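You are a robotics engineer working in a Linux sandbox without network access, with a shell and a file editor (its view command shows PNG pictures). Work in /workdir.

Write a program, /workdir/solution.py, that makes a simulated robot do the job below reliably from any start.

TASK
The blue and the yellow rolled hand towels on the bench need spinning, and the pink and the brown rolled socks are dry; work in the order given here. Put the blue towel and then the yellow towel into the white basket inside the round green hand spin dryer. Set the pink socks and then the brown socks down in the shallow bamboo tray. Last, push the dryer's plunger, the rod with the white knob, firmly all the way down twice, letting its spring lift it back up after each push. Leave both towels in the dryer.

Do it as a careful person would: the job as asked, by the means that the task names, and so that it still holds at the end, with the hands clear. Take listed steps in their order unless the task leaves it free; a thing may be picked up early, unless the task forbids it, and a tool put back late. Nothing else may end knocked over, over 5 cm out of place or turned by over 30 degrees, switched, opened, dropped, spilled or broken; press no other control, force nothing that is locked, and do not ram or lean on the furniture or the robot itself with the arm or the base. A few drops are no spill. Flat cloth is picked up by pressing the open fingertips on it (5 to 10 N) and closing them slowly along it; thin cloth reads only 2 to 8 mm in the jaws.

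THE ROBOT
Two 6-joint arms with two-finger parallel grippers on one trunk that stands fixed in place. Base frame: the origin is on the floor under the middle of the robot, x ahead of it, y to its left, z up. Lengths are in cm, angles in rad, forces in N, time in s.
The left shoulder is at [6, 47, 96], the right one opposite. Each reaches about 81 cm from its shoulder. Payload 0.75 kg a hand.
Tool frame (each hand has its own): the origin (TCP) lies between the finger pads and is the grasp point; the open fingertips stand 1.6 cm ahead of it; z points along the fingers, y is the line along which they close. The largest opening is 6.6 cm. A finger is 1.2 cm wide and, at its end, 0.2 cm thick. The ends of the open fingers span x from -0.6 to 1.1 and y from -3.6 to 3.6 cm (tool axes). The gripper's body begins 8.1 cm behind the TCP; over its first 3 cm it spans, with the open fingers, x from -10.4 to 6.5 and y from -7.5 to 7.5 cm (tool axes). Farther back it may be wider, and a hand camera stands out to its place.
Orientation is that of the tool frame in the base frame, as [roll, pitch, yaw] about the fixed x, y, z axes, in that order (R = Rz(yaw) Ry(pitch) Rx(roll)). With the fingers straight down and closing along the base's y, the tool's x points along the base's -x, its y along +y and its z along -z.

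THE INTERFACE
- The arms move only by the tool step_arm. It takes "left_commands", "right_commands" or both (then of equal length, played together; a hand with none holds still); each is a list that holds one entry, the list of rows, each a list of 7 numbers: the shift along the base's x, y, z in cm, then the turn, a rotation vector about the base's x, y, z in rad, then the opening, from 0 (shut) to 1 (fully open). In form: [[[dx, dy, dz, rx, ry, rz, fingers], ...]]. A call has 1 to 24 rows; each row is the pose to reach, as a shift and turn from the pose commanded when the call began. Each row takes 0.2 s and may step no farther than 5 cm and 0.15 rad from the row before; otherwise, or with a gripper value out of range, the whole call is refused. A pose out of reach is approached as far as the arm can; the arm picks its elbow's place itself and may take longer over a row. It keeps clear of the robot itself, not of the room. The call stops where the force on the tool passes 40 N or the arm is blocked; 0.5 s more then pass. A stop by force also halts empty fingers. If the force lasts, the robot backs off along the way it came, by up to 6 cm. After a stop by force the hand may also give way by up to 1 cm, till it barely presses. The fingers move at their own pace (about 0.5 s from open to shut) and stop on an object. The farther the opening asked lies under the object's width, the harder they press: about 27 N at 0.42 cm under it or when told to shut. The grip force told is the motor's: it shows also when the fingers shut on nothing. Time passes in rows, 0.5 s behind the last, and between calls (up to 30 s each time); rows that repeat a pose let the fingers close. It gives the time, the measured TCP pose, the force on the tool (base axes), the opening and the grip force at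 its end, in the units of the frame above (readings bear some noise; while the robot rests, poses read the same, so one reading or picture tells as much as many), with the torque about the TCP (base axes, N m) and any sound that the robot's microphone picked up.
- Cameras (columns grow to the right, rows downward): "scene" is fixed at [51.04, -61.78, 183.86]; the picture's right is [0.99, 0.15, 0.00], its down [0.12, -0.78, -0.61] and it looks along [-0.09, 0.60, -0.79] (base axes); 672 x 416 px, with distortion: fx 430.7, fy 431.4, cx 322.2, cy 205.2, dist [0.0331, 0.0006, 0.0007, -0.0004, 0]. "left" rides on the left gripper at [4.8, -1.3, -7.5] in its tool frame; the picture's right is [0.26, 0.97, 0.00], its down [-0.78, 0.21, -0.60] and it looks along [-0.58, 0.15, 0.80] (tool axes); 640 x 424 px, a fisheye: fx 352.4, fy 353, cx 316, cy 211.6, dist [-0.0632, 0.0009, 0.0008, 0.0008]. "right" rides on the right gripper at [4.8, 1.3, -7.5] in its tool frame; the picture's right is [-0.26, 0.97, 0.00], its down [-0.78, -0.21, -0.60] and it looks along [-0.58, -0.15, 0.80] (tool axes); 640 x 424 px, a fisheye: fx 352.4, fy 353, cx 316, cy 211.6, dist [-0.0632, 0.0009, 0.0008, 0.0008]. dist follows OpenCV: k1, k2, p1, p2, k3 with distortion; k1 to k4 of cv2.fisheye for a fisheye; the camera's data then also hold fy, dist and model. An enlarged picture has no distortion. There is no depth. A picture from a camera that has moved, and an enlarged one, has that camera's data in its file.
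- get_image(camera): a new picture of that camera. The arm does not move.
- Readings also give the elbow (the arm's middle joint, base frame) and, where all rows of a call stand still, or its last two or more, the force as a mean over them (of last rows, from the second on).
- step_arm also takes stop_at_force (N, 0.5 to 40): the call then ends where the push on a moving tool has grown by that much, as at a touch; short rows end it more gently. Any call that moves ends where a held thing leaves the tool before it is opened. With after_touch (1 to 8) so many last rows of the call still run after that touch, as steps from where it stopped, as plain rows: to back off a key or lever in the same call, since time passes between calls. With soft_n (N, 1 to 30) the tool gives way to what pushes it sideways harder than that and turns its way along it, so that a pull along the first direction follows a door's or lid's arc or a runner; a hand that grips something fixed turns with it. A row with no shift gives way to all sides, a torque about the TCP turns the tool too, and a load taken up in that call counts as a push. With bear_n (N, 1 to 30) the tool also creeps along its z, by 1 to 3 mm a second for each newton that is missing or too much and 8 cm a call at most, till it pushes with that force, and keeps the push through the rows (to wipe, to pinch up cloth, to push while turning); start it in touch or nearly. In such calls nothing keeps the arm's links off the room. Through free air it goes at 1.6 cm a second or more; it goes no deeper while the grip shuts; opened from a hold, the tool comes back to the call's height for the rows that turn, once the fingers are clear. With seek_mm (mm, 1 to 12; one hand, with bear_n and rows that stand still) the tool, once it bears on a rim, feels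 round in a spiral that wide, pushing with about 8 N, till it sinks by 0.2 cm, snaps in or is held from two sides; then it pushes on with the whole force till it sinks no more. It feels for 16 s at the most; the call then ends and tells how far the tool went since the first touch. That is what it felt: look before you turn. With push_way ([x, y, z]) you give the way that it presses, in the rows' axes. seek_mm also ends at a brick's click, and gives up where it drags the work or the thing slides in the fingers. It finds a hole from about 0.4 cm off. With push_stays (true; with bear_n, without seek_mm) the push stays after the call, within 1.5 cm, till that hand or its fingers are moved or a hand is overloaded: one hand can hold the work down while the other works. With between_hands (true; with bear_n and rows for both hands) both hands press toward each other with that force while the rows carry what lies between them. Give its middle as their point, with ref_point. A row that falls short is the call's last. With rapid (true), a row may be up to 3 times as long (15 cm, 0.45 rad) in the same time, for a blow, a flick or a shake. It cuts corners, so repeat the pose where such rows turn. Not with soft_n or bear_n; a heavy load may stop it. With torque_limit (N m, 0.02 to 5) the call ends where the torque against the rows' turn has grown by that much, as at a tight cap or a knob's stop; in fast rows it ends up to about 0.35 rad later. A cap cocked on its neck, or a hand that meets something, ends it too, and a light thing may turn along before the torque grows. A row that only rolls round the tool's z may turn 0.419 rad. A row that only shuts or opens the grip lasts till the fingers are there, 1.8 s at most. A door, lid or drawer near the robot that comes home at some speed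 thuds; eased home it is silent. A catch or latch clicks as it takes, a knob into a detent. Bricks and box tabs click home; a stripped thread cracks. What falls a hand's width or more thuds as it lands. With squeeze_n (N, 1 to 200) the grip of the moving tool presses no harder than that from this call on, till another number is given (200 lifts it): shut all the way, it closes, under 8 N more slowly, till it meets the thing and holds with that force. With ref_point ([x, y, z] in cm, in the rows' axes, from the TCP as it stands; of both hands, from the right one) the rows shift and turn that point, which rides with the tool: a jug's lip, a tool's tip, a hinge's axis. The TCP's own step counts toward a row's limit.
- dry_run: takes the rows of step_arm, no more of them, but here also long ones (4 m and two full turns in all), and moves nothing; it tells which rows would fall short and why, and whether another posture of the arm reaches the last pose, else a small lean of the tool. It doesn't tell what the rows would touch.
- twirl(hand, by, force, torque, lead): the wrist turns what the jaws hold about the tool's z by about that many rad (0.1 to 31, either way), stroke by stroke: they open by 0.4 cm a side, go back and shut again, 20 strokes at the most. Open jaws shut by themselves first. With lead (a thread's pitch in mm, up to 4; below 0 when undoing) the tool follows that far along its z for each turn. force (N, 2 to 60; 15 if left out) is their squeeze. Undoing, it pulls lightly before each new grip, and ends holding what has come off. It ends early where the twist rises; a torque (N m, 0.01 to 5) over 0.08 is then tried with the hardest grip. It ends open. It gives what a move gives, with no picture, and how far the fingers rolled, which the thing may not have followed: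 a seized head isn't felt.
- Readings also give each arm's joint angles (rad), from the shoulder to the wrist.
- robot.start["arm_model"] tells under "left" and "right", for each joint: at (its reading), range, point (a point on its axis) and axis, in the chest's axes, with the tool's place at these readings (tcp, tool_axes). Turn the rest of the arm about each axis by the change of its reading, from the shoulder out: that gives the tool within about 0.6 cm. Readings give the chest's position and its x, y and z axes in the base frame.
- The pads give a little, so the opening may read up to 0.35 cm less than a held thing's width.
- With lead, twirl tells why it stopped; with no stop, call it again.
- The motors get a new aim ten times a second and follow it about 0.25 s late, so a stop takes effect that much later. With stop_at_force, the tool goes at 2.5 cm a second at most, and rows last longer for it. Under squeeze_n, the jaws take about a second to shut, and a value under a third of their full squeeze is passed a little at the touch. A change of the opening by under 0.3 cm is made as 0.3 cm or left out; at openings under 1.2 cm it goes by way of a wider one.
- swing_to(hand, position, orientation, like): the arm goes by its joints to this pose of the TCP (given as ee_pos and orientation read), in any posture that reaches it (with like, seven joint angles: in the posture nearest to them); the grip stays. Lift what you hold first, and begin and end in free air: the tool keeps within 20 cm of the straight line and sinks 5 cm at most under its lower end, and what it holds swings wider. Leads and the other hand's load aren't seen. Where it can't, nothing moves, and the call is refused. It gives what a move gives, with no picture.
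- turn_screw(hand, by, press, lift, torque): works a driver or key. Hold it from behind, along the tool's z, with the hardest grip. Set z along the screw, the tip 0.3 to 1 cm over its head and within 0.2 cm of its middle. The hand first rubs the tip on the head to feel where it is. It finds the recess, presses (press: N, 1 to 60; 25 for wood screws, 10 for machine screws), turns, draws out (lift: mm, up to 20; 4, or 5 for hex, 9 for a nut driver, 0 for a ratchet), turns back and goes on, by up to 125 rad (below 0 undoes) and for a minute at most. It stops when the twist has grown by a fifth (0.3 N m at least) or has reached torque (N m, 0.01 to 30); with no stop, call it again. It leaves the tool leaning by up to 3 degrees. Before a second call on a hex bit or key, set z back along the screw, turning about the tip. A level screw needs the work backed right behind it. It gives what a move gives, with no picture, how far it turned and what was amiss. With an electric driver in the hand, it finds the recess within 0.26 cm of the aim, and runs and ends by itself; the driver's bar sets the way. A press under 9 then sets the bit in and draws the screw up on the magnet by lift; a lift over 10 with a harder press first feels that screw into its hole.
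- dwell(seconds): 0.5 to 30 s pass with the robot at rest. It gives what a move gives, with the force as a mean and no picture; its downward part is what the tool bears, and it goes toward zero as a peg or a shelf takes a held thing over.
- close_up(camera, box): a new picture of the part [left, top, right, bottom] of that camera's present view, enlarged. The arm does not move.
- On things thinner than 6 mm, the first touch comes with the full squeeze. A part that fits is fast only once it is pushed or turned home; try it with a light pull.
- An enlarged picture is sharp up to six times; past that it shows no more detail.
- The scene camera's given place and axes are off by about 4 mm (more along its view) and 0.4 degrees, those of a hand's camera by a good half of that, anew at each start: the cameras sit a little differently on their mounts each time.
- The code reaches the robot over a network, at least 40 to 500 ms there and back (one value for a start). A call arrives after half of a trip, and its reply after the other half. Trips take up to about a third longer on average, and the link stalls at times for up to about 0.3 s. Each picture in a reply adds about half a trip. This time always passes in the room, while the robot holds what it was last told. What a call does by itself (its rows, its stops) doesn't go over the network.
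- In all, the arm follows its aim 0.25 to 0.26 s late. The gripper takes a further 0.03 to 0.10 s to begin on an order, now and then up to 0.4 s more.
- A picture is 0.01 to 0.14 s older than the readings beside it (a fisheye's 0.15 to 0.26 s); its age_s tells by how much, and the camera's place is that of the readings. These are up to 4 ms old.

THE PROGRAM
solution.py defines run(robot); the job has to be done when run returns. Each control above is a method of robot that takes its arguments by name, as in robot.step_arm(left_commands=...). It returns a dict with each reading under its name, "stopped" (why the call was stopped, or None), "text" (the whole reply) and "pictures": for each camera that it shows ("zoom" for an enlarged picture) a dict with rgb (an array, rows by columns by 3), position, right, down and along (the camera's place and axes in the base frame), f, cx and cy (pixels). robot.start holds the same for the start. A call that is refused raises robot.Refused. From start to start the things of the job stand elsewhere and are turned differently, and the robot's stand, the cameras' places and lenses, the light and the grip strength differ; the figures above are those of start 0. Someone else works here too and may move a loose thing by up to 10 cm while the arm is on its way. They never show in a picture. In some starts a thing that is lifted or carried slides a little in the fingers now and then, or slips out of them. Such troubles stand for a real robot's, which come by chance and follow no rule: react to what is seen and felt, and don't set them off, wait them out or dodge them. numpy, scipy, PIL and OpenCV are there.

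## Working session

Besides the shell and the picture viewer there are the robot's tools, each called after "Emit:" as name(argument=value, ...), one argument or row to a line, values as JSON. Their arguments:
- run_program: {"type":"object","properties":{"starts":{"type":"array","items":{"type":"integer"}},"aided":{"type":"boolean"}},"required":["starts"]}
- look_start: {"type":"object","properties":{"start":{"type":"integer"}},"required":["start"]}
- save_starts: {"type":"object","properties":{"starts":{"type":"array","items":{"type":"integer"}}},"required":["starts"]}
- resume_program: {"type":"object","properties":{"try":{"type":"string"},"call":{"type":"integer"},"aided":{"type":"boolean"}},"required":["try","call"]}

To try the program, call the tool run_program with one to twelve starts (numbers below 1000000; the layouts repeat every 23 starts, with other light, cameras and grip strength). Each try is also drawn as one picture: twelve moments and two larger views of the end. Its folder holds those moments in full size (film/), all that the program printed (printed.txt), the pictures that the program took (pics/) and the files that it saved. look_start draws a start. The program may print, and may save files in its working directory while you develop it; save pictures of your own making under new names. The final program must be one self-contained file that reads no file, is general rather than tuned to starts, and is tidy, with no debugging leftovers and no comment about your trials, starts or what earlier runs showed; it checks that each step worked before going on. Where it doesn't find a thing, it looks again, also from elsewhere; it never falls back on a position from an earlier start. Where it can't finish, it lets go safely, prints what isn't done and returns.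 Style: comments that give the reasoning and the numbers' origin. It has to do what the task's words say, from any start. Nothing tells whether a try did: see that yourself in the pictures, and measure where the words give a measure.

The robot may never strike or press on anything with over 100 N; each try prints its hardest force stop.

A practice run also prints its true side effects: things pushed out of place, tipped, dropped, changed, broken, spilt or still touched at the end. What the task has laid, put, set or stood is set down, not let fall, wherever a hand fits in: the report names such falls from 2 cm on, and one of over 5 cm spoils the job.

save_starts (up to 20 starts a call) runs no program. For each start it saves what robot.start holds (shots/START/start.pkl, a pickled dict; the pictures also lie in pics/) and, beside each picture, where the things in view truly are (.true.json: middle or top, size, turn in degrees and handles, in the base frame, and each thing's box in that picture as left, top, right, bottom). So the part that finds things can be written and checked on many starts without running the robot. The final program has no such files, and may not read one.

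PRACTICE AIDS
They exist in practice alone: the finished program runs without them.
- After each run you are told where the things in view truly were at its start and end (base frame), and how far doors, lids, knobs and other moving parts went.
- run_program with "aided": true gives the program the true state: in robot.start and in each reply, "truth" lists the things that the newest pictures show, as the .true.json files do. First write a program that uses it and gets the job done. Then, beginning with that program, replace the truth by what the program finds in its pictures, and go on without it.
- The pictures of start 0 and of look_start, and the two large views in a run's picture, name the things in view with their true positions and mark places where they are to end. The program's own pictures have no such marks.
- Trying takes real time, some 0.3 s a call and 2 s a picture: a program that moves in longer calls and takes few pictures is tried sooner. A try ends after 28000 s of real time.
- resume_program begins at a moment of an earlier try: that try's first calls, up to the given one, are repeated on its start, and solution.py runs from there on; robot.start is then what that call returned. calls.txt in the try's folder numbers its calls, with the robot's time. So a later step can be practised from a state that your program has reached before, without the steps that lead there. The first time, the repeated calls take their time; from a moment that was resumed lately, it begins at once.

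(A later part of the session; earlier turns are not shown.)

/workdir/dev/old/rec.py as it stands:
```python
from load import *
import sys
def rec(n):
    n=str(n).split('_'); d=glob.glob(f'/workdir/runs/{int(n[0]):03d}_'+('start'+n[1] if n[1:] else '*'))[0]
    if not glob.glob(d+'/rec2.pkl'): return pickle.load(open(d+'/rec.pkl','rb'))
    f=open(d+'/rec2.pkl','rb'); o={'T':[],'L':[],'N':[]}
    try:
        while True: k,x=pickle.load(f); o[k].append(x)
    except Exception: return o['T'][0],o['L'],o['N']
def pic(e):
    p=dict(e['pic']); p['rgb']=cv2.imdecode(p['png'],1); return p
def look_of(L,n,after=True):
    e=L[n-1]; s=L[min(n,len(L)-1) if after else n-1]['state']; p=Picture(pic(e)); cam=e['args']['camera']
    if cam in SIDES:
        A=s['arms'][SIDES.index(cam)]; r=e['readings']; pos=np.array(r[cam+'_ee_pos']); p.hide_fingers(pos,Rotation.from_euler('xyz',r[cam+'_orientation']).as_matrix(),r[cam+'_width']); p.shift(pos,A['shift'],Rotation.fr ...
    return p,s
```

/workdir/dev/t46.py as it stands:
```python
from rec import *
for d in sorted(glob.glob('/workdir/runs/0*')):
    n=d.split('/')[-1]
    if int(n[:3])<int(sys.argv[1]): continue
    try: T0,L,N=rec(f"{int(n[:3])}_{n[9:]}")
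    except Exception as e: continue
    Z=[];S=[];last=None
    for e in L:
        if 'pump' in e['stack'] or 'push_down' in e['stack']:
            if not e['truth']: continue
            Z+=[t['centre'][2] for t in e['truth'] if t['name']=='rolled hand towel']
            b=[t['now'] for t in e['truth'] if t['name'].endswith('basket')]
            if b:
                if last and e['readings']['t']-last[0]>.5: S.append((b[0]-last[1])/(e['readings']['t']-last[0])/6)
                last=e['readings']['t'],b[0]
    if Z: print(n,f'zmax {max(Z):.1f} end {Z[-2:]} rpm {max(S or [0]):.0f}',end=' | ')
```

Emit:
run_program(
  starts=[119,116,117,118,121,123,124,127,129,130,136,137],
  aided=true,
)

```text
start 119: the program ran to its end; ended at 246 s after 132 calls; force stops 2, the hardest at 40 N; side effects: none; picture: runs/029_start119/film.png
truly, at the start (base frame, cm): rolled hand towel middle [36.9, 6.8, 87.1], turned 110.0 degrees; hand spin dryer middle [40.5, -21.3, 95.0], turned -90.0 degrees; rolled hand towel middle [59.3, 6.6, 87.1], turned 63.0 degrees; rolled sock pair middle [32.2, 17.3, 87.7], turned -39.0 degrees; bamboo tray top [52.0, 25.0, 85.4], turned -90.0 degrees; rolled sock pair middle [34.2, 37.7, 87.7], turned 124.0 degrees; spinner plunger middle [40.5, -36.5, 105.5], slid to -0.0 (shut 0.0, open 7.0); hand spinner basket middle [40.5, -20.0, 94.7], turned to -0.0 degrees (shut 0.0, open 360.0); bamboo tray middle [52.0, 25.0, 85.9], turned -90.0 degrees
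truly, at the end (base frame, cm): rolled hand towel middle [37.3, -16.4, 92.1]; hand spin dryer middle [40.5, -21.3, 95.0], turned -90.0 degrees; rolled sock pair middle [51.6, 28.1, 88.3]; bamboo tray top [52.0, 25.0, 85.4], turned -90.0 degrees; rolled sock pair middle [51.6, 20.7, 88.3]; spinner plunger middle [40.5, -36.5, 105.5], slid to -0.0 (shut 0.0, open 7.0); hand spinner basket middle [40.5, -20.0, 94.7], turned to 32478.0 degrees (shut 0.0, open 360.0); bamboo tray middle [52.0, 25.0, 85.9], turned -90.0 degrees
truly, parts that move: spinner plunger slides from 0 (shut) to 70 (open) mm: -0 at the start, -0 to 70 on the way, -0 at the end; hand spinner basket turns from 0 (shut) to 360 (open) degrees: -0 at the start, -18.2 to 32478 on the way, 32478 at the end; hot towel cabinet door turns from 0 (shut) to 100 (open) degrees: 0 at the start, 0 to 0 on the way, 0 at the end; hot towel cabinet switch turns from -10 (shut) to 10 (open) degrees: -10 at the start, -10 to -10 on the way, -10 at the end; ultrasonic cleaner start button slides from 0 (shut) to 3 (open) mm: -0 at the start, -0 to -0 on the way, -0 at the end; ultrasonic cleaner lid turns from 0 (shut) to 105 (open) degrees: -0 at the start, -0 to -0 on the way, -0 at the end
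[132] Done.

start 116: the program ran to its end; ended at 269 s after 153 calls; force stops 2, the hardest at 40 N; side effects: none; picture: runs/029_start116/film.png
truly, at the start (base frame, cm): rolled hand towel middle [40.6, 5.3, 87.1], turned -159.0 degrees; hand spin dryer middle [50.5, -21.3, 95.0], turned -90.0 degrees; rolled hand towel middle [59.5, 10.5, 87.1], turned -88.0 degrees; rolled sock pair middle [48.7, 21.0, 87.7], turned -10.0 degrees; bamboo tray top [62.0, 25.0, 85.4], turned -90.0 degrees; rolled sock pair middle [43.2, 32.5, 87.7], turned -155.0 degrees; spinner plunger middle [50.5, -36.5, 105.5], slid to -0.0 (shut 0.0, open 7.0); hand spinner basket middle [50.5, -20.0, 94.7], turned to -0.0 degrees (shut 0.0, open 360.0)
truly, at the end (base frame, cm): rolled hand towel middle [54.8, -23.4, 92.1]; hand spin dryer middle [50.5, -21.3, 95.0], turned -90.0 degrees; rolled hand towel middle [47.7, -15.6, 92.1]; rolled sock pair middle [62.1, 18.9, 88.3]; rolled sock pair middle [61.8, 26.9, 88.3]; spinner plunger middle [50.5, -36.5, 105.5], slid to -0.0 (shut 0.0, open 7.0); hand spinner basket middle [50.5, -20.0, 94.7], turned to 38253.5 degrees (shut 0.0, open 360.0)
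truly, parts that move: spinner plunger slides from 0 (shut) to 70 (open) mm: -0 at the start, -0 to 70 on the way, -0 at the end; hand spinner basket turns from 0 (shut) to 360 (open) degrees: -0 at the start, -0 to 38253.5 on the way, 38253.5 at the end; ultrasonic cleaner start button slides from 0 (shut) to 3 (open) mm: -0 at the start, -0 to -0 on the way, -0 at the end; hot towel cabinet switch turns from -10 (shut) to 10 (open) degrees: -10 at the start, -10 to -10 on the way, -10 at the end; hot towel cabinet door turns from 0 (shut) to 100 (open) degrees: 0 at the start, 0 to 0 on the way, 0 at the end
[69] deliver pink: the pink roll is no longer there
[153] Done.

start 117: the program ran to its end; ended at 244 s after 145 calls; force stops 2, the hardest at 40 N; side effects: none; picture: runs/029_start117/film.png
truly, at the start (base frame, cm): rolled hand towel middle [31.2, 7.9, 87.1], turned 45.0 degrees; hand spin dryer middle [40.5, -21.3, 95.0], turned -90.0 degrees; rolled hand towel middle [61.8, 2.8, 87.1], turned -126.0 degrees; rolled sock pair middle [33.3, 23.5, 87.7], turned -80.0 degrees; bamboo tray top [52.0, 25.0, 85.4], turned -90.0 degrees; rolled sock pair middle [31.8, 36.6, 87.7], turned -165.0 degrees; spinner plunger middle [40.5, -36.5, 105.5], slid to -0.0 (shut 0.0, open 7.0); hand spinner basket middle [40.5, -20.0, 94.7], turned to -0.0 degrees (shut 0.0, open 360.0); bamboo tray middle [52.0, 25.0, 85.9], turned -90.0 degrees
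truly, at the end (base frame, cm): rolled hand towel middle [44.9, -16.4, 92.2]; hand spin dryer middle [40.5, -21.3, 95.0], turned -90.0 degrees; rolled hand towel middle [36.7, -23.3, 92.1]; rolled sock pair middle [52.1, 19.1, 88.3]; bamboo tray top [52.0, 25.0, 85.4], turned -90.0 degrees; rolled sock pair middle [52.4, 26.7, 88.3]; spinner plunger middle [40.5, -36.5, 105.5], slid to -0.0 (shut 0.0, open 7.0); hand spinner basket middle [40.5, -20.0, 94.7], turned to 34978.8 degrees (shut 0.0, open 360.0); bamboo tray middle [52.0, 25.0, 85.9], turned -90.0 degrees
truly, parts that move: spinner plunger slides from 0 (shut) to 70 (open) mm: -0 at the start, -0 to 70 on the way, -0 at the end; hand spinner basket turns from 0 (shut) to 360 (open) degrees: -0 at the start, -3.1 to 34978.8 on the way, 34978.8 at the end; hot towel cabinet switch turns from -10 (shut) to 10 (open) degrees: -10 at the start, -10 to -10 on the way, -10 at the end; hot towel cabinet door turns from 0 (shut) to 100 (open) degrees: 0 at the start, 0 to 0 on the way, 0 at the end; ultrasonic cleaner start button slides from 0 (shut) to 3 (open) mm: -0 at the start, -0 to -0 on the way, -0 at the end; ultrasonic cleaner lid turns from 0 (shut) to 105 (open) degrees: -0 at the start, -0 to -0 on the way, -0 at the end
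[9] deliver blue: the blue roll lies otherwise than planned
[145] Done.

start 118: the program ran to its end; ended at 312 s after 162 calls; force stops 0; side effects: none; picture: runs/029_start118/film.png
truly, at the start (base frame, cm): rolled hand towel middle [41.7, 14.0, 87.1], turned -132.0 degrees; hand spin dryer middle [47.5, -21.4, 95.0], turned -86.0 degrees; rolled hand towel middle [61.4, 9.6, 87.1], turned 43.0 degrees; rolled sock pair middle [48.6, 26.3, 87.7], turned -92.0 degrees; bamboo tray top [62.0, 35.0, 85.4], turned -90.0 degrees; rolled sock pair middle [43.4, 39.4, 87.7], turned 8.0 degrees; spinner plunger middle [48.6, -36.6, 105.5], slid to -0.0 (shut 0.0, open 7.0); hand spinner basket middle [47.4, -20.1, 94.7], turned to -0.0 degrees (shut 0.0, open 360.0); wristwatch middle [50.0, -70.0, 85.5], turned 0.0 degrees
truly, at the end (base frame, cm): rolled hand towel middle [52.0, -18.9, 92.1]; hand spin dryer middle [47.5, -21.4, 95.0], turned -86.0 degrees; rolled hand towel middle [41.9, -21.6, 92.1]; rolled sock pair middle [62.2, 29.5, 88.3]; bamboo tray top [62.0, 35.0, 85.4], turned -90.0 degrees; rolled sock pair middle [62.3, 37.9, 88.3]; spinner plunger middle [48.6, -36.6, 105.5], slid to -0.0 (shut 0.0, open 7.0); hand spinner basket middle [47.4, -20.1, 94.7], turned to 38548.0 degrees (shut 0.0, open 360.0); wristwatch middle [50.0, -70.0, 85.5], turned 0.0 degrees
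truly, parts that move: spinner plunger slides from 0 (shut) to 70 (open) mm: -0 at the start, -0 to 70 on the way, -0 at the end; hand spinner basket turns from 0 (shut) to 360 (open) degrees: -0 at the start, -0 to 38548 on the way, 38548 at the end; hot towel cabinet switch turns from -10 (shut) to 10 (open) degrees: -10 at the start, -10 to -10 on the way, -10 at the end; hot towel cabinet door turns from 0 (shut) to 100 (open) degrees: 0 at the start, 0 to 0 on the way, 0 at the end; ultrasonic cleaner start button slides from 0 (shut) to 3 (open) mm: -0 at the start, -0 to -0 on the way, -0 at the end; ultrasonic cleaner lid turns from 0 (shut) to 105 (open) degrees: -0 at the start, -0 to -0 on the way, -0 at the end
[10] deliver blue: the blue roll lies otherwise than planned
[162] Done.

start 121: the program ran to its end; ended at 230 s after 137 calls; force stops 2, the hardest at 40 N; side effects: none; picture: runs/029_start121/film.png
truly, at the start (base frame, cm): rolled hand towel middle [31.1, 7.1, 87.1], turned 13.0 degrees; hand spin dryer middle [40.5, -21.3, 95.0], turned -90.0 degrees; rolled hand towel middle [51.8, 8.2, 87.1], turned 58.0 degrees; rolled sock pair middle [33.4, 22.1, 87.7], turned 129.0 degrees; bamboo tray top [52.0, 25.0, 85.4], turned -90.0 degrees; rolled sock pair middle [33.1, 34.5, 87.7], turned -102.0 degrees; spinner plunger middle [40.5, -36.5, 105.5], slid to -0.0 (shut 0.0, open 7.0); hand spinner basket middle [40.5, -20.0, 94.7], turned to -0.0 degrees (shut 0.0, open 360.0); bamboo tray middle [52.0, 25.0, 85.9], turned -90.0 degrees
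truly, at the end (base frame, cm): rolled hand towel middle [39.2, -15.2, 92.1]; hand spin dryer middle [40.5, -21.3, 95.0], turned -90.0 degrees; rolled hand towel middle [42.1, -25.5, 92.2]; rolled sock pair middle [52.0, 28.0, 88.3]; bamboo tray top [52.0, 25.0, 85.4], turned -90.0 degrees; rolled sock pair middle [51.2, 20.9, 88.3]; spinner plunger middle [40.5, -36.5, 105.5], slid to -0.0 (shut 0.0, open 7.0); hand spinner basket middle [40.5, -20.0, 94.7], turned to 35259.2 degrees (shut 0.0, open 360.0); bamboo tray middle [52.0, 25.0, 85.9], turned -90.0 degrees
truly, parts that move: spinner plunger slides from 0 (shut) to 70 (open) mm: -0 at the start, -0 to 70 on the way, -0 at the end; hand spinner basket turns from 0 (shut) to 360 (open) degrees: -0 at the start, -0 to 35259.2 on the way, 35259.2 at the end; hot towel cabinet door turns from 0 (shut) to 100 (open) degrees: 0 at the start, 0 to 0 on the way, 0 at the end; hot towel cabinet switch turns from -10 (shut) to 10 (open) degrees: -10 at the start, -10 to -10 on the way, -10 at the end; ultrasonic cleaner start button slides from 0 (shut) to 3 (open) mm: -0 at the start, -0 to -0 on the way, -0 at the end
[137] Done.

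start 123: the program ran to its end; ended at 274 s after 135 calls; force stops 2, the hardest at 40 N; side effects: none; picture: runs/029_start123/film.png
truly, at the start (base frame, cm): rolled hand towel middle [33.9, 4.2, 87.1], turned -77.0 degrees; hand spin dryer middle [40.5, -21.3, 95.0], turned -90.0 degrees; rolled hand towel middle [52.0, 6.0, 87.1], turned -159.0 degrees; rolled sock pair middle [33.9, 14.4, 87.7], turned -94.0 degrees; bamboo tray top [52.0, 25.0, 85.4], turned -90.0 degrees; rolled sock pair middle [38.6, 24.6, 87.7], turned -20.0 degrees; spinner plunger middle [40.5, -36.5, 105.5], slid to -0.0 (shut 0.0, open 7.0); hand spinner basket middle [40.5, -20.0, 94.7], turned to -0.0 degrees (shut 0.0, open 360.0); bamboo tray middle [52.0, 25.0, 85.9], turned -90.0 degrees
truly, at the end (base frame, cm): rolled hand towel middle [45.6, -17.5, 92.1]; hand spin dryer middle [40.5, -21.3, 95.0], turned -90.0 degrees; rolled hand towel middle [35.5, -22.5, 92.2]; rolled sock pair middle [51.6, 28.0, 88.3]; bamboo tray top [52.0, 25.0, 85.4], turned -90.0 degrees; rolled sock pair middle [52.5, 20.2, 88.3]; spinner plunger middle [40.5, -36.5, 105.5], slid to -0.0 (shut 0.0, open 7.0); hand spinner basket middle [40.5, -20.0, 94.7], turned to 33162.8 degrees (shut 0.0, open 360.0); bamboo tray middle [52.0, 25.0, 85.9], turned -90.0 degrees
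truly, parts that move: spinner plunger slides from 0 (shut) to 70 (open) mm: -0 at the start, -0 to 70 on the way, -0 at the end; hand spinner basket turns from 0 (shut) to 360 (open) degrees: -0 at the start, -2 to 33162.8 on the way, 33162.8 at the end; ultrasonic cleaner start button slides from 0 (shut) to 3 (open) mm: -0 at the start, -0 to -0 on the way, -0 at the end; hot towel cabinet door turns from 0 (shut) to 100 (open) degrees: 0 at the start, 0 to 0 on the way, 0 at the end; hot towel cabinet switch turns from -10 (shut) to 10 (open) degrees: -10 at the start, -10 to -10 on the way, -10 at the end; ultrasonic cleaner lid turns from 0 (shut) to 105 (open) degrees: -0 at the start, -0 to -0 on the way, -0 at the end
[135] Done.

start 124: the program ran to its end; ended at 235 s after 118 calls; force stops 2, the hardest at 40 N; side effects: none; picture: runs/029_start124/film.png
truly, at the start (base frame, cm): rolled hand towel middle [34.5, -5.1, 87.1], turned 91.0 degrees; hand spin dryer middle [40.5, -31.3, 95.0], turned -90.0 degrees; rolled hand towel middle [54.1, -4.1, 87.1], turned 120.0 degrees; rolled sock pair middle [37.2, 6.0, 87.7], turned 91.0 degrees; bamboo tray top [52.0, 15.0, 85.4], turned -90.0 degrees; rolled sock pair middle [38.1, 17.9, 87.7], turned -62.0 degrees; spinner plunger middle [40.5, -46.5, 105.5], slid to -0.0 (shut 0.0, open 7.0); hand spinner basket middle [40.5, -30.0, 94.7], turned to -0.0 degrees (shut 0.0, open 360.0)
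truly, at the end (base frame, cm): rolled hand towel middle [36.2, -27.1, 92.1]; hand spin dryer middle [40.5, -31.3, 95.0], turned -90.0 degrees; rolled hand towel middle [42.5, -34.8, 92.1]; rolled sock pair middle [52.6, 10.6, 88.3]; bamboo tray top [52.0, 15.0, 85.4], turned -90.0 degrees; rolled sock pair middle [52.2, 18.2, 88.3]; spinner plunger middle [40.5, -46.5, 105.5], slid to -0.0 (shut 0.0, open 7.0); hand spinner basket middle [40.5, -30.0, 94.7], turned to 39025.8 degrees (shut 0.0, open 360.0)
truly, parts that move: spinner plunger slides from 0 (shut) to 70 (open) mm: -0 at the start, -0 to 68.9 on the way, -0 at the end; hand spinner basket turns from 0 (shut) to 360 (open) degrees: -0 at the start, -0.1 to 39025.8 on the way, 39025.8 at the end; ultrasonic cleaner start button slides from 0 (shut) to 3 (open) mm: -0 at the start, -0 to -0 on the way, -0 at the end; hot towel cabinet switch turns from -10 (shut) to 10 (open) degrees: -10 at the start, -10 to -10 on the way, -10 at the end; hot towel cabinet door turns from 0 (shut) to 100 (open) degrees: 0 at the start, 0 to 0 on the way, 0 at the end; ultrasonic cleaner lid turns from 0 (shut) to 105 (open) degrees: -0 at the start, -0 to -0 on the way, -0 at the end
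[118] Done.

start 127: the program ran to its end; ended at 253 s after 138 calls; force stops 2, the hardest at 40 N; side effects: none; picture: runs/029_start127/film.png
truly, at the start (base frame, cm): rolled hand towel middle [38.6, 6.9, 87.1], turned -144.0 degrees; hand spin dryer middle [40.5, -21.3, 95.0], turned -90.0 degrees; rolled hand towel middle [58.5, 6.7, 87.1], turned -46.0 degrees; rolled sock pair middle [37.8, 19.1, 87.7], turned 92.0 degrees; bamboo tray top [52.0, 25.0, 85.4], turned -90.0 degrees; rolled sock pair middle [36.1, 29.1, 87.7], turned 68.0 degrees; spinner plunger middle [40.5, -36.5, 105.5], slid to -0.0 (shut 0.0, open 7.0); hand spinner basket middle [40.5, -20.0, 94.7], turned to -0.0 degrees (shut 0.0, open 360.0); bamboo tray middle [52.0, 25.0, 85.9], turned -90.0 degrees
truly, at the end (base frame, cm): rolled hand towel middle [37.6, -24.4, 92.1]; hand spin dryer middle [40.5, -21.3, 95.0], turned -90.0 degrees; rolled hand towel middle [41.4, -14.4, 92.1]; rolled sock pair middle [51.7, 27.7, 88.3]; bamboo tray top [52.0, 25.0, 85.4], turned -90.0 degrees; rolled sock pair middle [51.6, 20.4, 88.3]; spinner plunger middle [40.5, -36.5, 105.5], slid to -0.0 (shut 0.0, open 7.0); hand spinner basket middle [40.5, -20.0, 94.7], turned to 31345.8 degrees (shut 0.0, open 360.0); bamboo tray middle [52.0, 25.0, 85.9], turned -90.0 degrees
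truly, parts that move: spinner plunger slides from 0 (shut) to 70 (open) mm: -0 at the start, -0 to 70 on the way, -0 at the end; hand spinner basket turns from 0 (shut) to 360 (open) degrees: -0 at the start, -0 to 31345.8 on the way, 31345.8 at the end; hot towel cabinet door turns from 0 (shut) to 100 (open) degrees: 0 at the start, 0 to 0 on the way, 0 at the end; hot towel cabinet switch turns from -10 (shut) to 10 (open) degrees: -10 at the start, -10 to -10 on the way, -10 at the end; ultrasonic cleaner start button slides from 0 (shut) to 3 (open) mm: -0 at the start, -0 to -0 on the way, -0 at the end; ultrasonic cleaner lid turns from 0 (shut) to 105 (open) degrees: -0 at the start, -0 to -0 on the way, -0 at the end
[138] Done.

start 129: the program ran to its end; ended at 223 s after 126 calls; force stops 2, the hardest at 40 N; side effects: none; picture: runs/029_start129/film.png
truly, at the start (base frame, cm): rolled hand towel middle [37.7, -11.0, 87.1], turned -55.0 degrees; hand spin dryer middle [45.5, -36.3, 95.0], turned -90.0 degrees; rolled hand towel middle [54.5, -7.7, 87.1], turned 93.0 degrees; rolled sock pair middle [37.5, 4.7, 87.7], turned -62.0 degrees; bamboo tray top [57.0, 10.0, 85.4], turned -90.0 degrees; rolled sock pair middle [42.7, 17.3, 87.7], turned 162.0 degrees; spinner plunger middle [45.5, -51.5, 105.5], slid to -0.0 (shut 0.0, open 7.0); hand spinner basket middle [45.5, -35.0, 94.7], turned to -0.0 degrees (shut 0.0, open 360.0)
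truly, at the end (base frame, cm): rolled hand towel middle [40.3, -35.0, 92.1]; hand spin dryer middle [45.5, -36.3, 95.0], turned -90.0 degrees; rolled hand towel middle [50.9, -33.4, 92.1]; rolled sock pair middle [57.1, 13.8, 88.3]; bamboo tray top [57.0, 10.0, 85.4], turned -90.0 degrees; rolled sock pair middle [57.0, 5.4, 88.3]; spinner plunger middle [45.5, -51.5, 105.5], slid to -0.0 (shut 0.0, open 7.0); hand spinner basket middle [45.5, -35.0, 94.7], turned to 41253.5 degrees (shut 0.0, open 360.0)
truly, parts that move: spinner plunger slides from 0 (shut) to 70 (open) mm: -0 at the start, -0 to 70 on the way, -0 at the end; hand spinner basket turns from 0 (shut) to 360 (open) degrees: -0 at the start, -0 to 41253.5 on the way, 41253.5 at the end; ultrasonic cleaner start button slides from 0 (shut) to 3 (open) mm: -0 at the start, -0 to -0 on the way, -0 at the end; hot towel cabinet switch turns from -10 (shut) to 10 (open) degrees: -10 at the start, -10 to -10 on the way, -10 at the end; hot towel cabinet door turns from 0 (shut) to 100 (open) degrees: 0 at the start, 0 to 0 on the way, 0 at the end; ultrasonic cleaner lid turns from 0 (shut) to 105 (open) degrees: -0 at the start, -0 to -0 on the way, -0 at the end
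[28] deliver yellow: the yellow roll is no longer there
[126] Done.

start 130: the program ran to its end; ended at 209 s after 125 calls; force stops 0; side effects: none; picture: runs/029_start130/film.png
truly, at the start (base frame, cm): rolled hand towel middle [43.2, -9.5, 87.1], turned -116.0 degrees; hand spin dryer middle [40.5, -36.3, 95.0], turned -90.0 degrees; rolled hand towel middle [58.0, -7.1, 87.1], turned -103.0 degrees; rolled sock pair middle [37.0, 11.2, 87.7], turned -156.0 degrees; bamboo tray top [52.0, 10.0, 85.4], turned -90.0 degrees; rolled sock pair middle [43.0, 25.8, 87.7], turned -88.0 degrees; spinner plunger middle [40.5, -51.5, 105.5], slid to -0.0 (shut 0.0, open 7.0); hand spinner basket middle [40.5, -35.0, 94.7], turned to -0.0 degrees (shut 0.0, open 360.0)
truly, at the end (base frame, cm): rolled hand towel middle [45.7, -34.8, 92.1]; hand spin dryer middle [40.5, -36.3, 95.0], turned -90.0 degrees; rolled hand towel middle [35.2, -35.4, 92.1]; rolled sock pair middle [53.6, 14.7, 88.3]; bamboo tray top [52.0, 10.0, 85.4], turned -90.0 degrees; rolled sock pair middle [52.5, 7.4, 88.3]; spinner plunger middle [40.5, -51.5, 105.5], slid to -0.0 (shut 0.0, open 7.0); hand spinner basket middle [40.5, -35.0, 94.7], turned to 32121.4 degrees (shut 0.0, open 360.0)
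truly, parts that move: spinner plunger slides from 0 (shut) to 70 (open) mm: -0 at the start, -0 to 70 on the way, -0 at the end; hand spinner basket turns from 0 (shut) to 360 (open) degrees: -0 at the start, -2.1 to 32121.4 on the way, 32121.4 at the end; hot towel cabinet switch turns from -10 (shut) to 10 (open) degrees: -10 at the start, -10 to -10 on the way, -10 at the end; hot towel cabinet door turns from 0 (shut) to 100 (open) degrees: 0 at the start, 0 to 0 on the way, 0 at the end; ultrasonic cleaner start button slides from 0 (shut) to 3 (open) mm: -0 at the start, -0 to -0 on the way, -0 at the end; ultrasonic cleaner lid turns from 0 (shut) to 105 (open) degrees: -0 at the start, -0 to -0 on the way, -0 at the end
[29] deliver yellow: the yellow roll is no longer there
[125] Done.

start 136: the program ran to its end; ended at 223 s after 118 calls; force stops 1, the hardest at 40 N; side effects: none; picture: runs/029_start136/film.png
truly, at the start (base frame, cm): rolled hand towel middle [26.6, 24.7, 87.1], turned -99.0 degrees; hand spin dryer middle [32.2, -6.6, 95.0], turned 86.0 degrees; rolled hand towel middle [59.6, 17.0, 87.1], turned 107.0 degrees; rolled sock pair middle [26.5, 32.6, 87.7], turned 96.0 degrees; bamboo tray top [47.0, 40.0, 85.4], turned -90.0 degrees; rolled sock pair middle [33.1, 42.9, 87.7], turned -72.0 degrees; spinner plunger middle [33.1, 8.6, 105.5], slid to -0.0 (shut 0.0, open 7.0); wristwatch middle [35.0, -65.0, 85.5], turned 0.0 degrees; iron heat dial middle [56.0, -69.5, 92.9], turned to 0.0 degrees (shut 0.0, open 270.0); hand spinner basket middle [32.1, -7.9, 94.7], turned to -0.0 degrees (shut 0.0, open 360.0); bamboo tray middle [47.0, 40.0, 85.9], turned -90.0 degrees; iron middle [56.0, -68.0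, 92.6], turned -90.0 degrees
truly, at the end (base frame, cm): rolled hand towel middle [30.0, -3.0, 92.1]; hand spin dryer middle [32.1, -6.6, 95.0], turned 86.0 degrees; rolled hand towel middle [30.5, -12.8, 92.1]; rolled sock pair middle [46.1, 43.0, 88.3]; bamboo tray top [47.0, 40.0, 85.4], turned -90.0 degrees; rolled sock pair middle [46.5, 36.4, 88.3]; spinner plunger middle [33.1, 8.6, 105.5], slid to -0.0 (shut 0.0, open 7.0); wristwatch middle [35.0, -65.0, 85.5], turned 0.0 degrees; iron heat dial middle [56.0, -69.5, 92.9], turned to 0.0 degrees (shut 0.0, open 270.0); bamboo tray middle [47.0, 40.0, 85.9], turned -90.0 degrees; hand spinner basket middle [32.1, -7.9, 94.7], turned to 38087.7 degrees (shut 0.0, open 360.0); iron middle [56.0, -68.0, 92.6], turned -90.0 degrees
truly, parts that move: spinner plunger slides from 0 (shut) to 70 (open) mm: -0 at the start, -0 to 70 on the way, -0 at the end; iron heat dial turns from 0 (shut) to 270 (open) degrees: 0 at the start, 0 to 0 on the way, 0 at the end; hand spinner basket turns from 0 (shut) to 360 (open) degrees: -0 at the start, -21.6 to 38087.7 on the way, 38087.7 at the end; hot towel cabinet door turns from 0 (shut) to 100 (open) degrees: 0 at the start, 0 to 0 on the way, 0 at the end; hot towel cabinet switch turns from -10 (shut) to 10 (open) degrees: -10 at the start, -10 to -10 on the way, -10 at the end; ultrasonic cleaner start button slides from 0 (shut) to 3 (open) mm: -0 at the start, -0 to -0 on the way, -0 at the end; ultrasonic cleaner lid turns from 0 (shut) to 105 (open) degrees: -0 at the start, -0 to -0 on the way, -0 at the end; hair drawer slides from 0 (shut) to 384 (open) mm: 0 at the start, 0 to 0 on the way, 0 at the end
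[118] Done.

start 137: the program ran to its end; ended at 264 s after 152 calls; force stops 0; side effects: none; picture: runs/029_start137/film.png
truly, at the start (base frame, cm): rolled hand towel middle [49.2, 5.1, 87.1], turned 5.0 degrees; hand spin dryer middle [50.5, -21.3, 95.0], turned -90.0 degrees; rolled hand towel middle [66.9, 10.1, 87.1], turned 90.0 degrees; rolled sock pair middle [43.5, 19.8, 87.7], turned -52.0 degrees; bamboo tray top [62.0, 25.0, 85.4], turned -90.0 degrees; rolled sock pair middle [47.2, 31.3, 87.7], turned -27.0 degrees; spinner plunger middle [50.5, -36.5, 105.5], slid to -0.0 (shut 0.0, open 7.0); hand spinner basket middle [50.5, -20.0, 94.7], turned to -0.0 degrees (shut 0.0, open 360.0)
truly, at the end (base frame, cm): rolled hand towel middle [56.0, -20.6, 92.1]; hand spin dryer middle [50.5, -21.3, 95.0], turned -90.0 degrees; rolled hand towel middle [44.9, -19.7, 92.1]; rolled sock pair middle [61.9, 28.9, 88.3]; bamboo tray top [62.0, 25.0, 85.4], turned -90.0 degrees; rolled sock pair middle [61.1, 20.9, 88.3]; spinner plunger middle [50.5, -36.5, 105.5], slid to -0.0 (shut 0.0, open 7.0); hand spinner basket middle [50.5, -20.0, 94.7], turned to 39544.9 degrees (shut 0.0, open 360.0)
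truly, parts that move: spinner plunger slides from 0 (shut) to 70 (open) mm: -0 at the start, -0 to 70 on the way, -0 at the end; hand spinner basket turns from 0 (shut) to 360 (open) degrees: -0 at the start, -0.5 to 39544.9 on the way, 39544.9 at the end; hot towel cabinet switch turns from -10 (shut) to 10 (open) degrees: -10 at the start, -10 to -10 on the way, -10 at the end; hot towel cabinet door turns from 0 (shut) to 100 (open) degrees: 0 at the start, 0 to 0 on the way, 0 at the end; ultrasonic cleaner start button slides from 0 (shut) to 3 (open) mm: -0 at the start, -0 to -0 on the way, -0 at the end; ultrasonic cleaner lid turns from 0 (shut) to 105 (open) degrees: -0 at the start, -0 to -0 on the way, -0 at the end
[152] Done.
```

```bash
cd /workdir/dev; cat build.sh; python3 t46.py 29; python3 t52.py 29
```

```text
#!/bin/bash
cd /workdir/dev; cat src/*.py > ../solution.py; [ "$1" = dev ] && cat tail.py >> ../solution.py; python3 -c "import ast;ast.parse(open('../solution.py').read())"; wc -l ../solution.py
029_start116 zmax 92.2 end [92.1, 92.1] rpm 315 | 029_start117 zmax 92.2 end [92.2, 92.1] rpm 317 | 029_start118 zmax 92.2 end [92.1, 92.1] rpm 339 | 029_start119 zmax 92.2 end [92.1, 92.1] rpm 332 | 029_start121 zmax 92.2 end [92.1, 92.2] rpm 332 | 029_start123 zmax 92.2 end [92.1, 92.2] rpm 299 | 029_start124 zmax 92.2 end [92.1, 92.1] rpm 320 | 029_start127 zmax 92.2 end [92.1, 92.1] rpm 328 | 029_start129 zmax 92.2 end [92.1, 92.1] rpm 322 | 029_start130 zmax 92.2 end [92.1, 92.1] rpm 314 | 029_start136 zmax 92.2 end [92.1, 92.1] rpm 317 | 029_start137 zmax 92.2 end [92.1, 92.1] rpm 331 | 029_start116 max7.0 off+0.1 prog0.81/+0N end17/-15N STOP | max7.0 off+0.1 prog1.03/+1N end16/-15N STOP
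029_start117 max7.0 off-0.1 prog1.29/+0N end15/-12N STOP | max7.0 off-0.1 prog1.42/+2N end15/-12N STOP
029_start118 max7.0 off-0.3 prog1.27/+0N end38/+13N | max7.0 off-0.3 prog1.33/+3N end32/+7N
029_start119 max7.0 off-0.2 prog1.35/+2N end13/-14N STOP | max7.0 off-0.2 prog1.38/+2N end14/-14N STOP
029_start121 max7.0 off-0.1 prog1.25/+2N end13/-15N STOP | max7.0 off-0.2 prog1.16/+1N end13/-18N STOP
029_start123 max7.0 off+0.1 prog1.38/+1N end14/-14N STOP | max7.0 off+0.0 prog0.82/+2N end13/-15N STOP
029_start124 max6.9 off-0.1 prog1.37/+3N end15/-16N STOP | max6.8 off-0.1 prog0.77/+3N end15/-16N STOP
029_start127 max7.0 off+0.1 prog1.38/+2N end10/-13N STOP | max7.0 off+0.1 prog0.77/+2N end9/-22N STOP
029_start129 max7.0 off+0.1 prog1.11/+0N end14/-17N STOP | max7.0 off+0.0 prog0.90/+0N end15/-16N STOP
029_start130 max7.0 off-0.2 prog0.97/+1N end35/+14N | max7.0 off-0.2 prog0.92/-1N end37/+17N
029_start136 max7.0 off-0.3 prog1.21/+0N end15/-12N STOP | max7.0 off-0.3 prog1.50/+1N end39/+11N
029_start137 max7.0 off+0.1 prog1.36/+2N end39/+9N | max7.0 off+0.1 prog0.87/+2N end39/+12N
```

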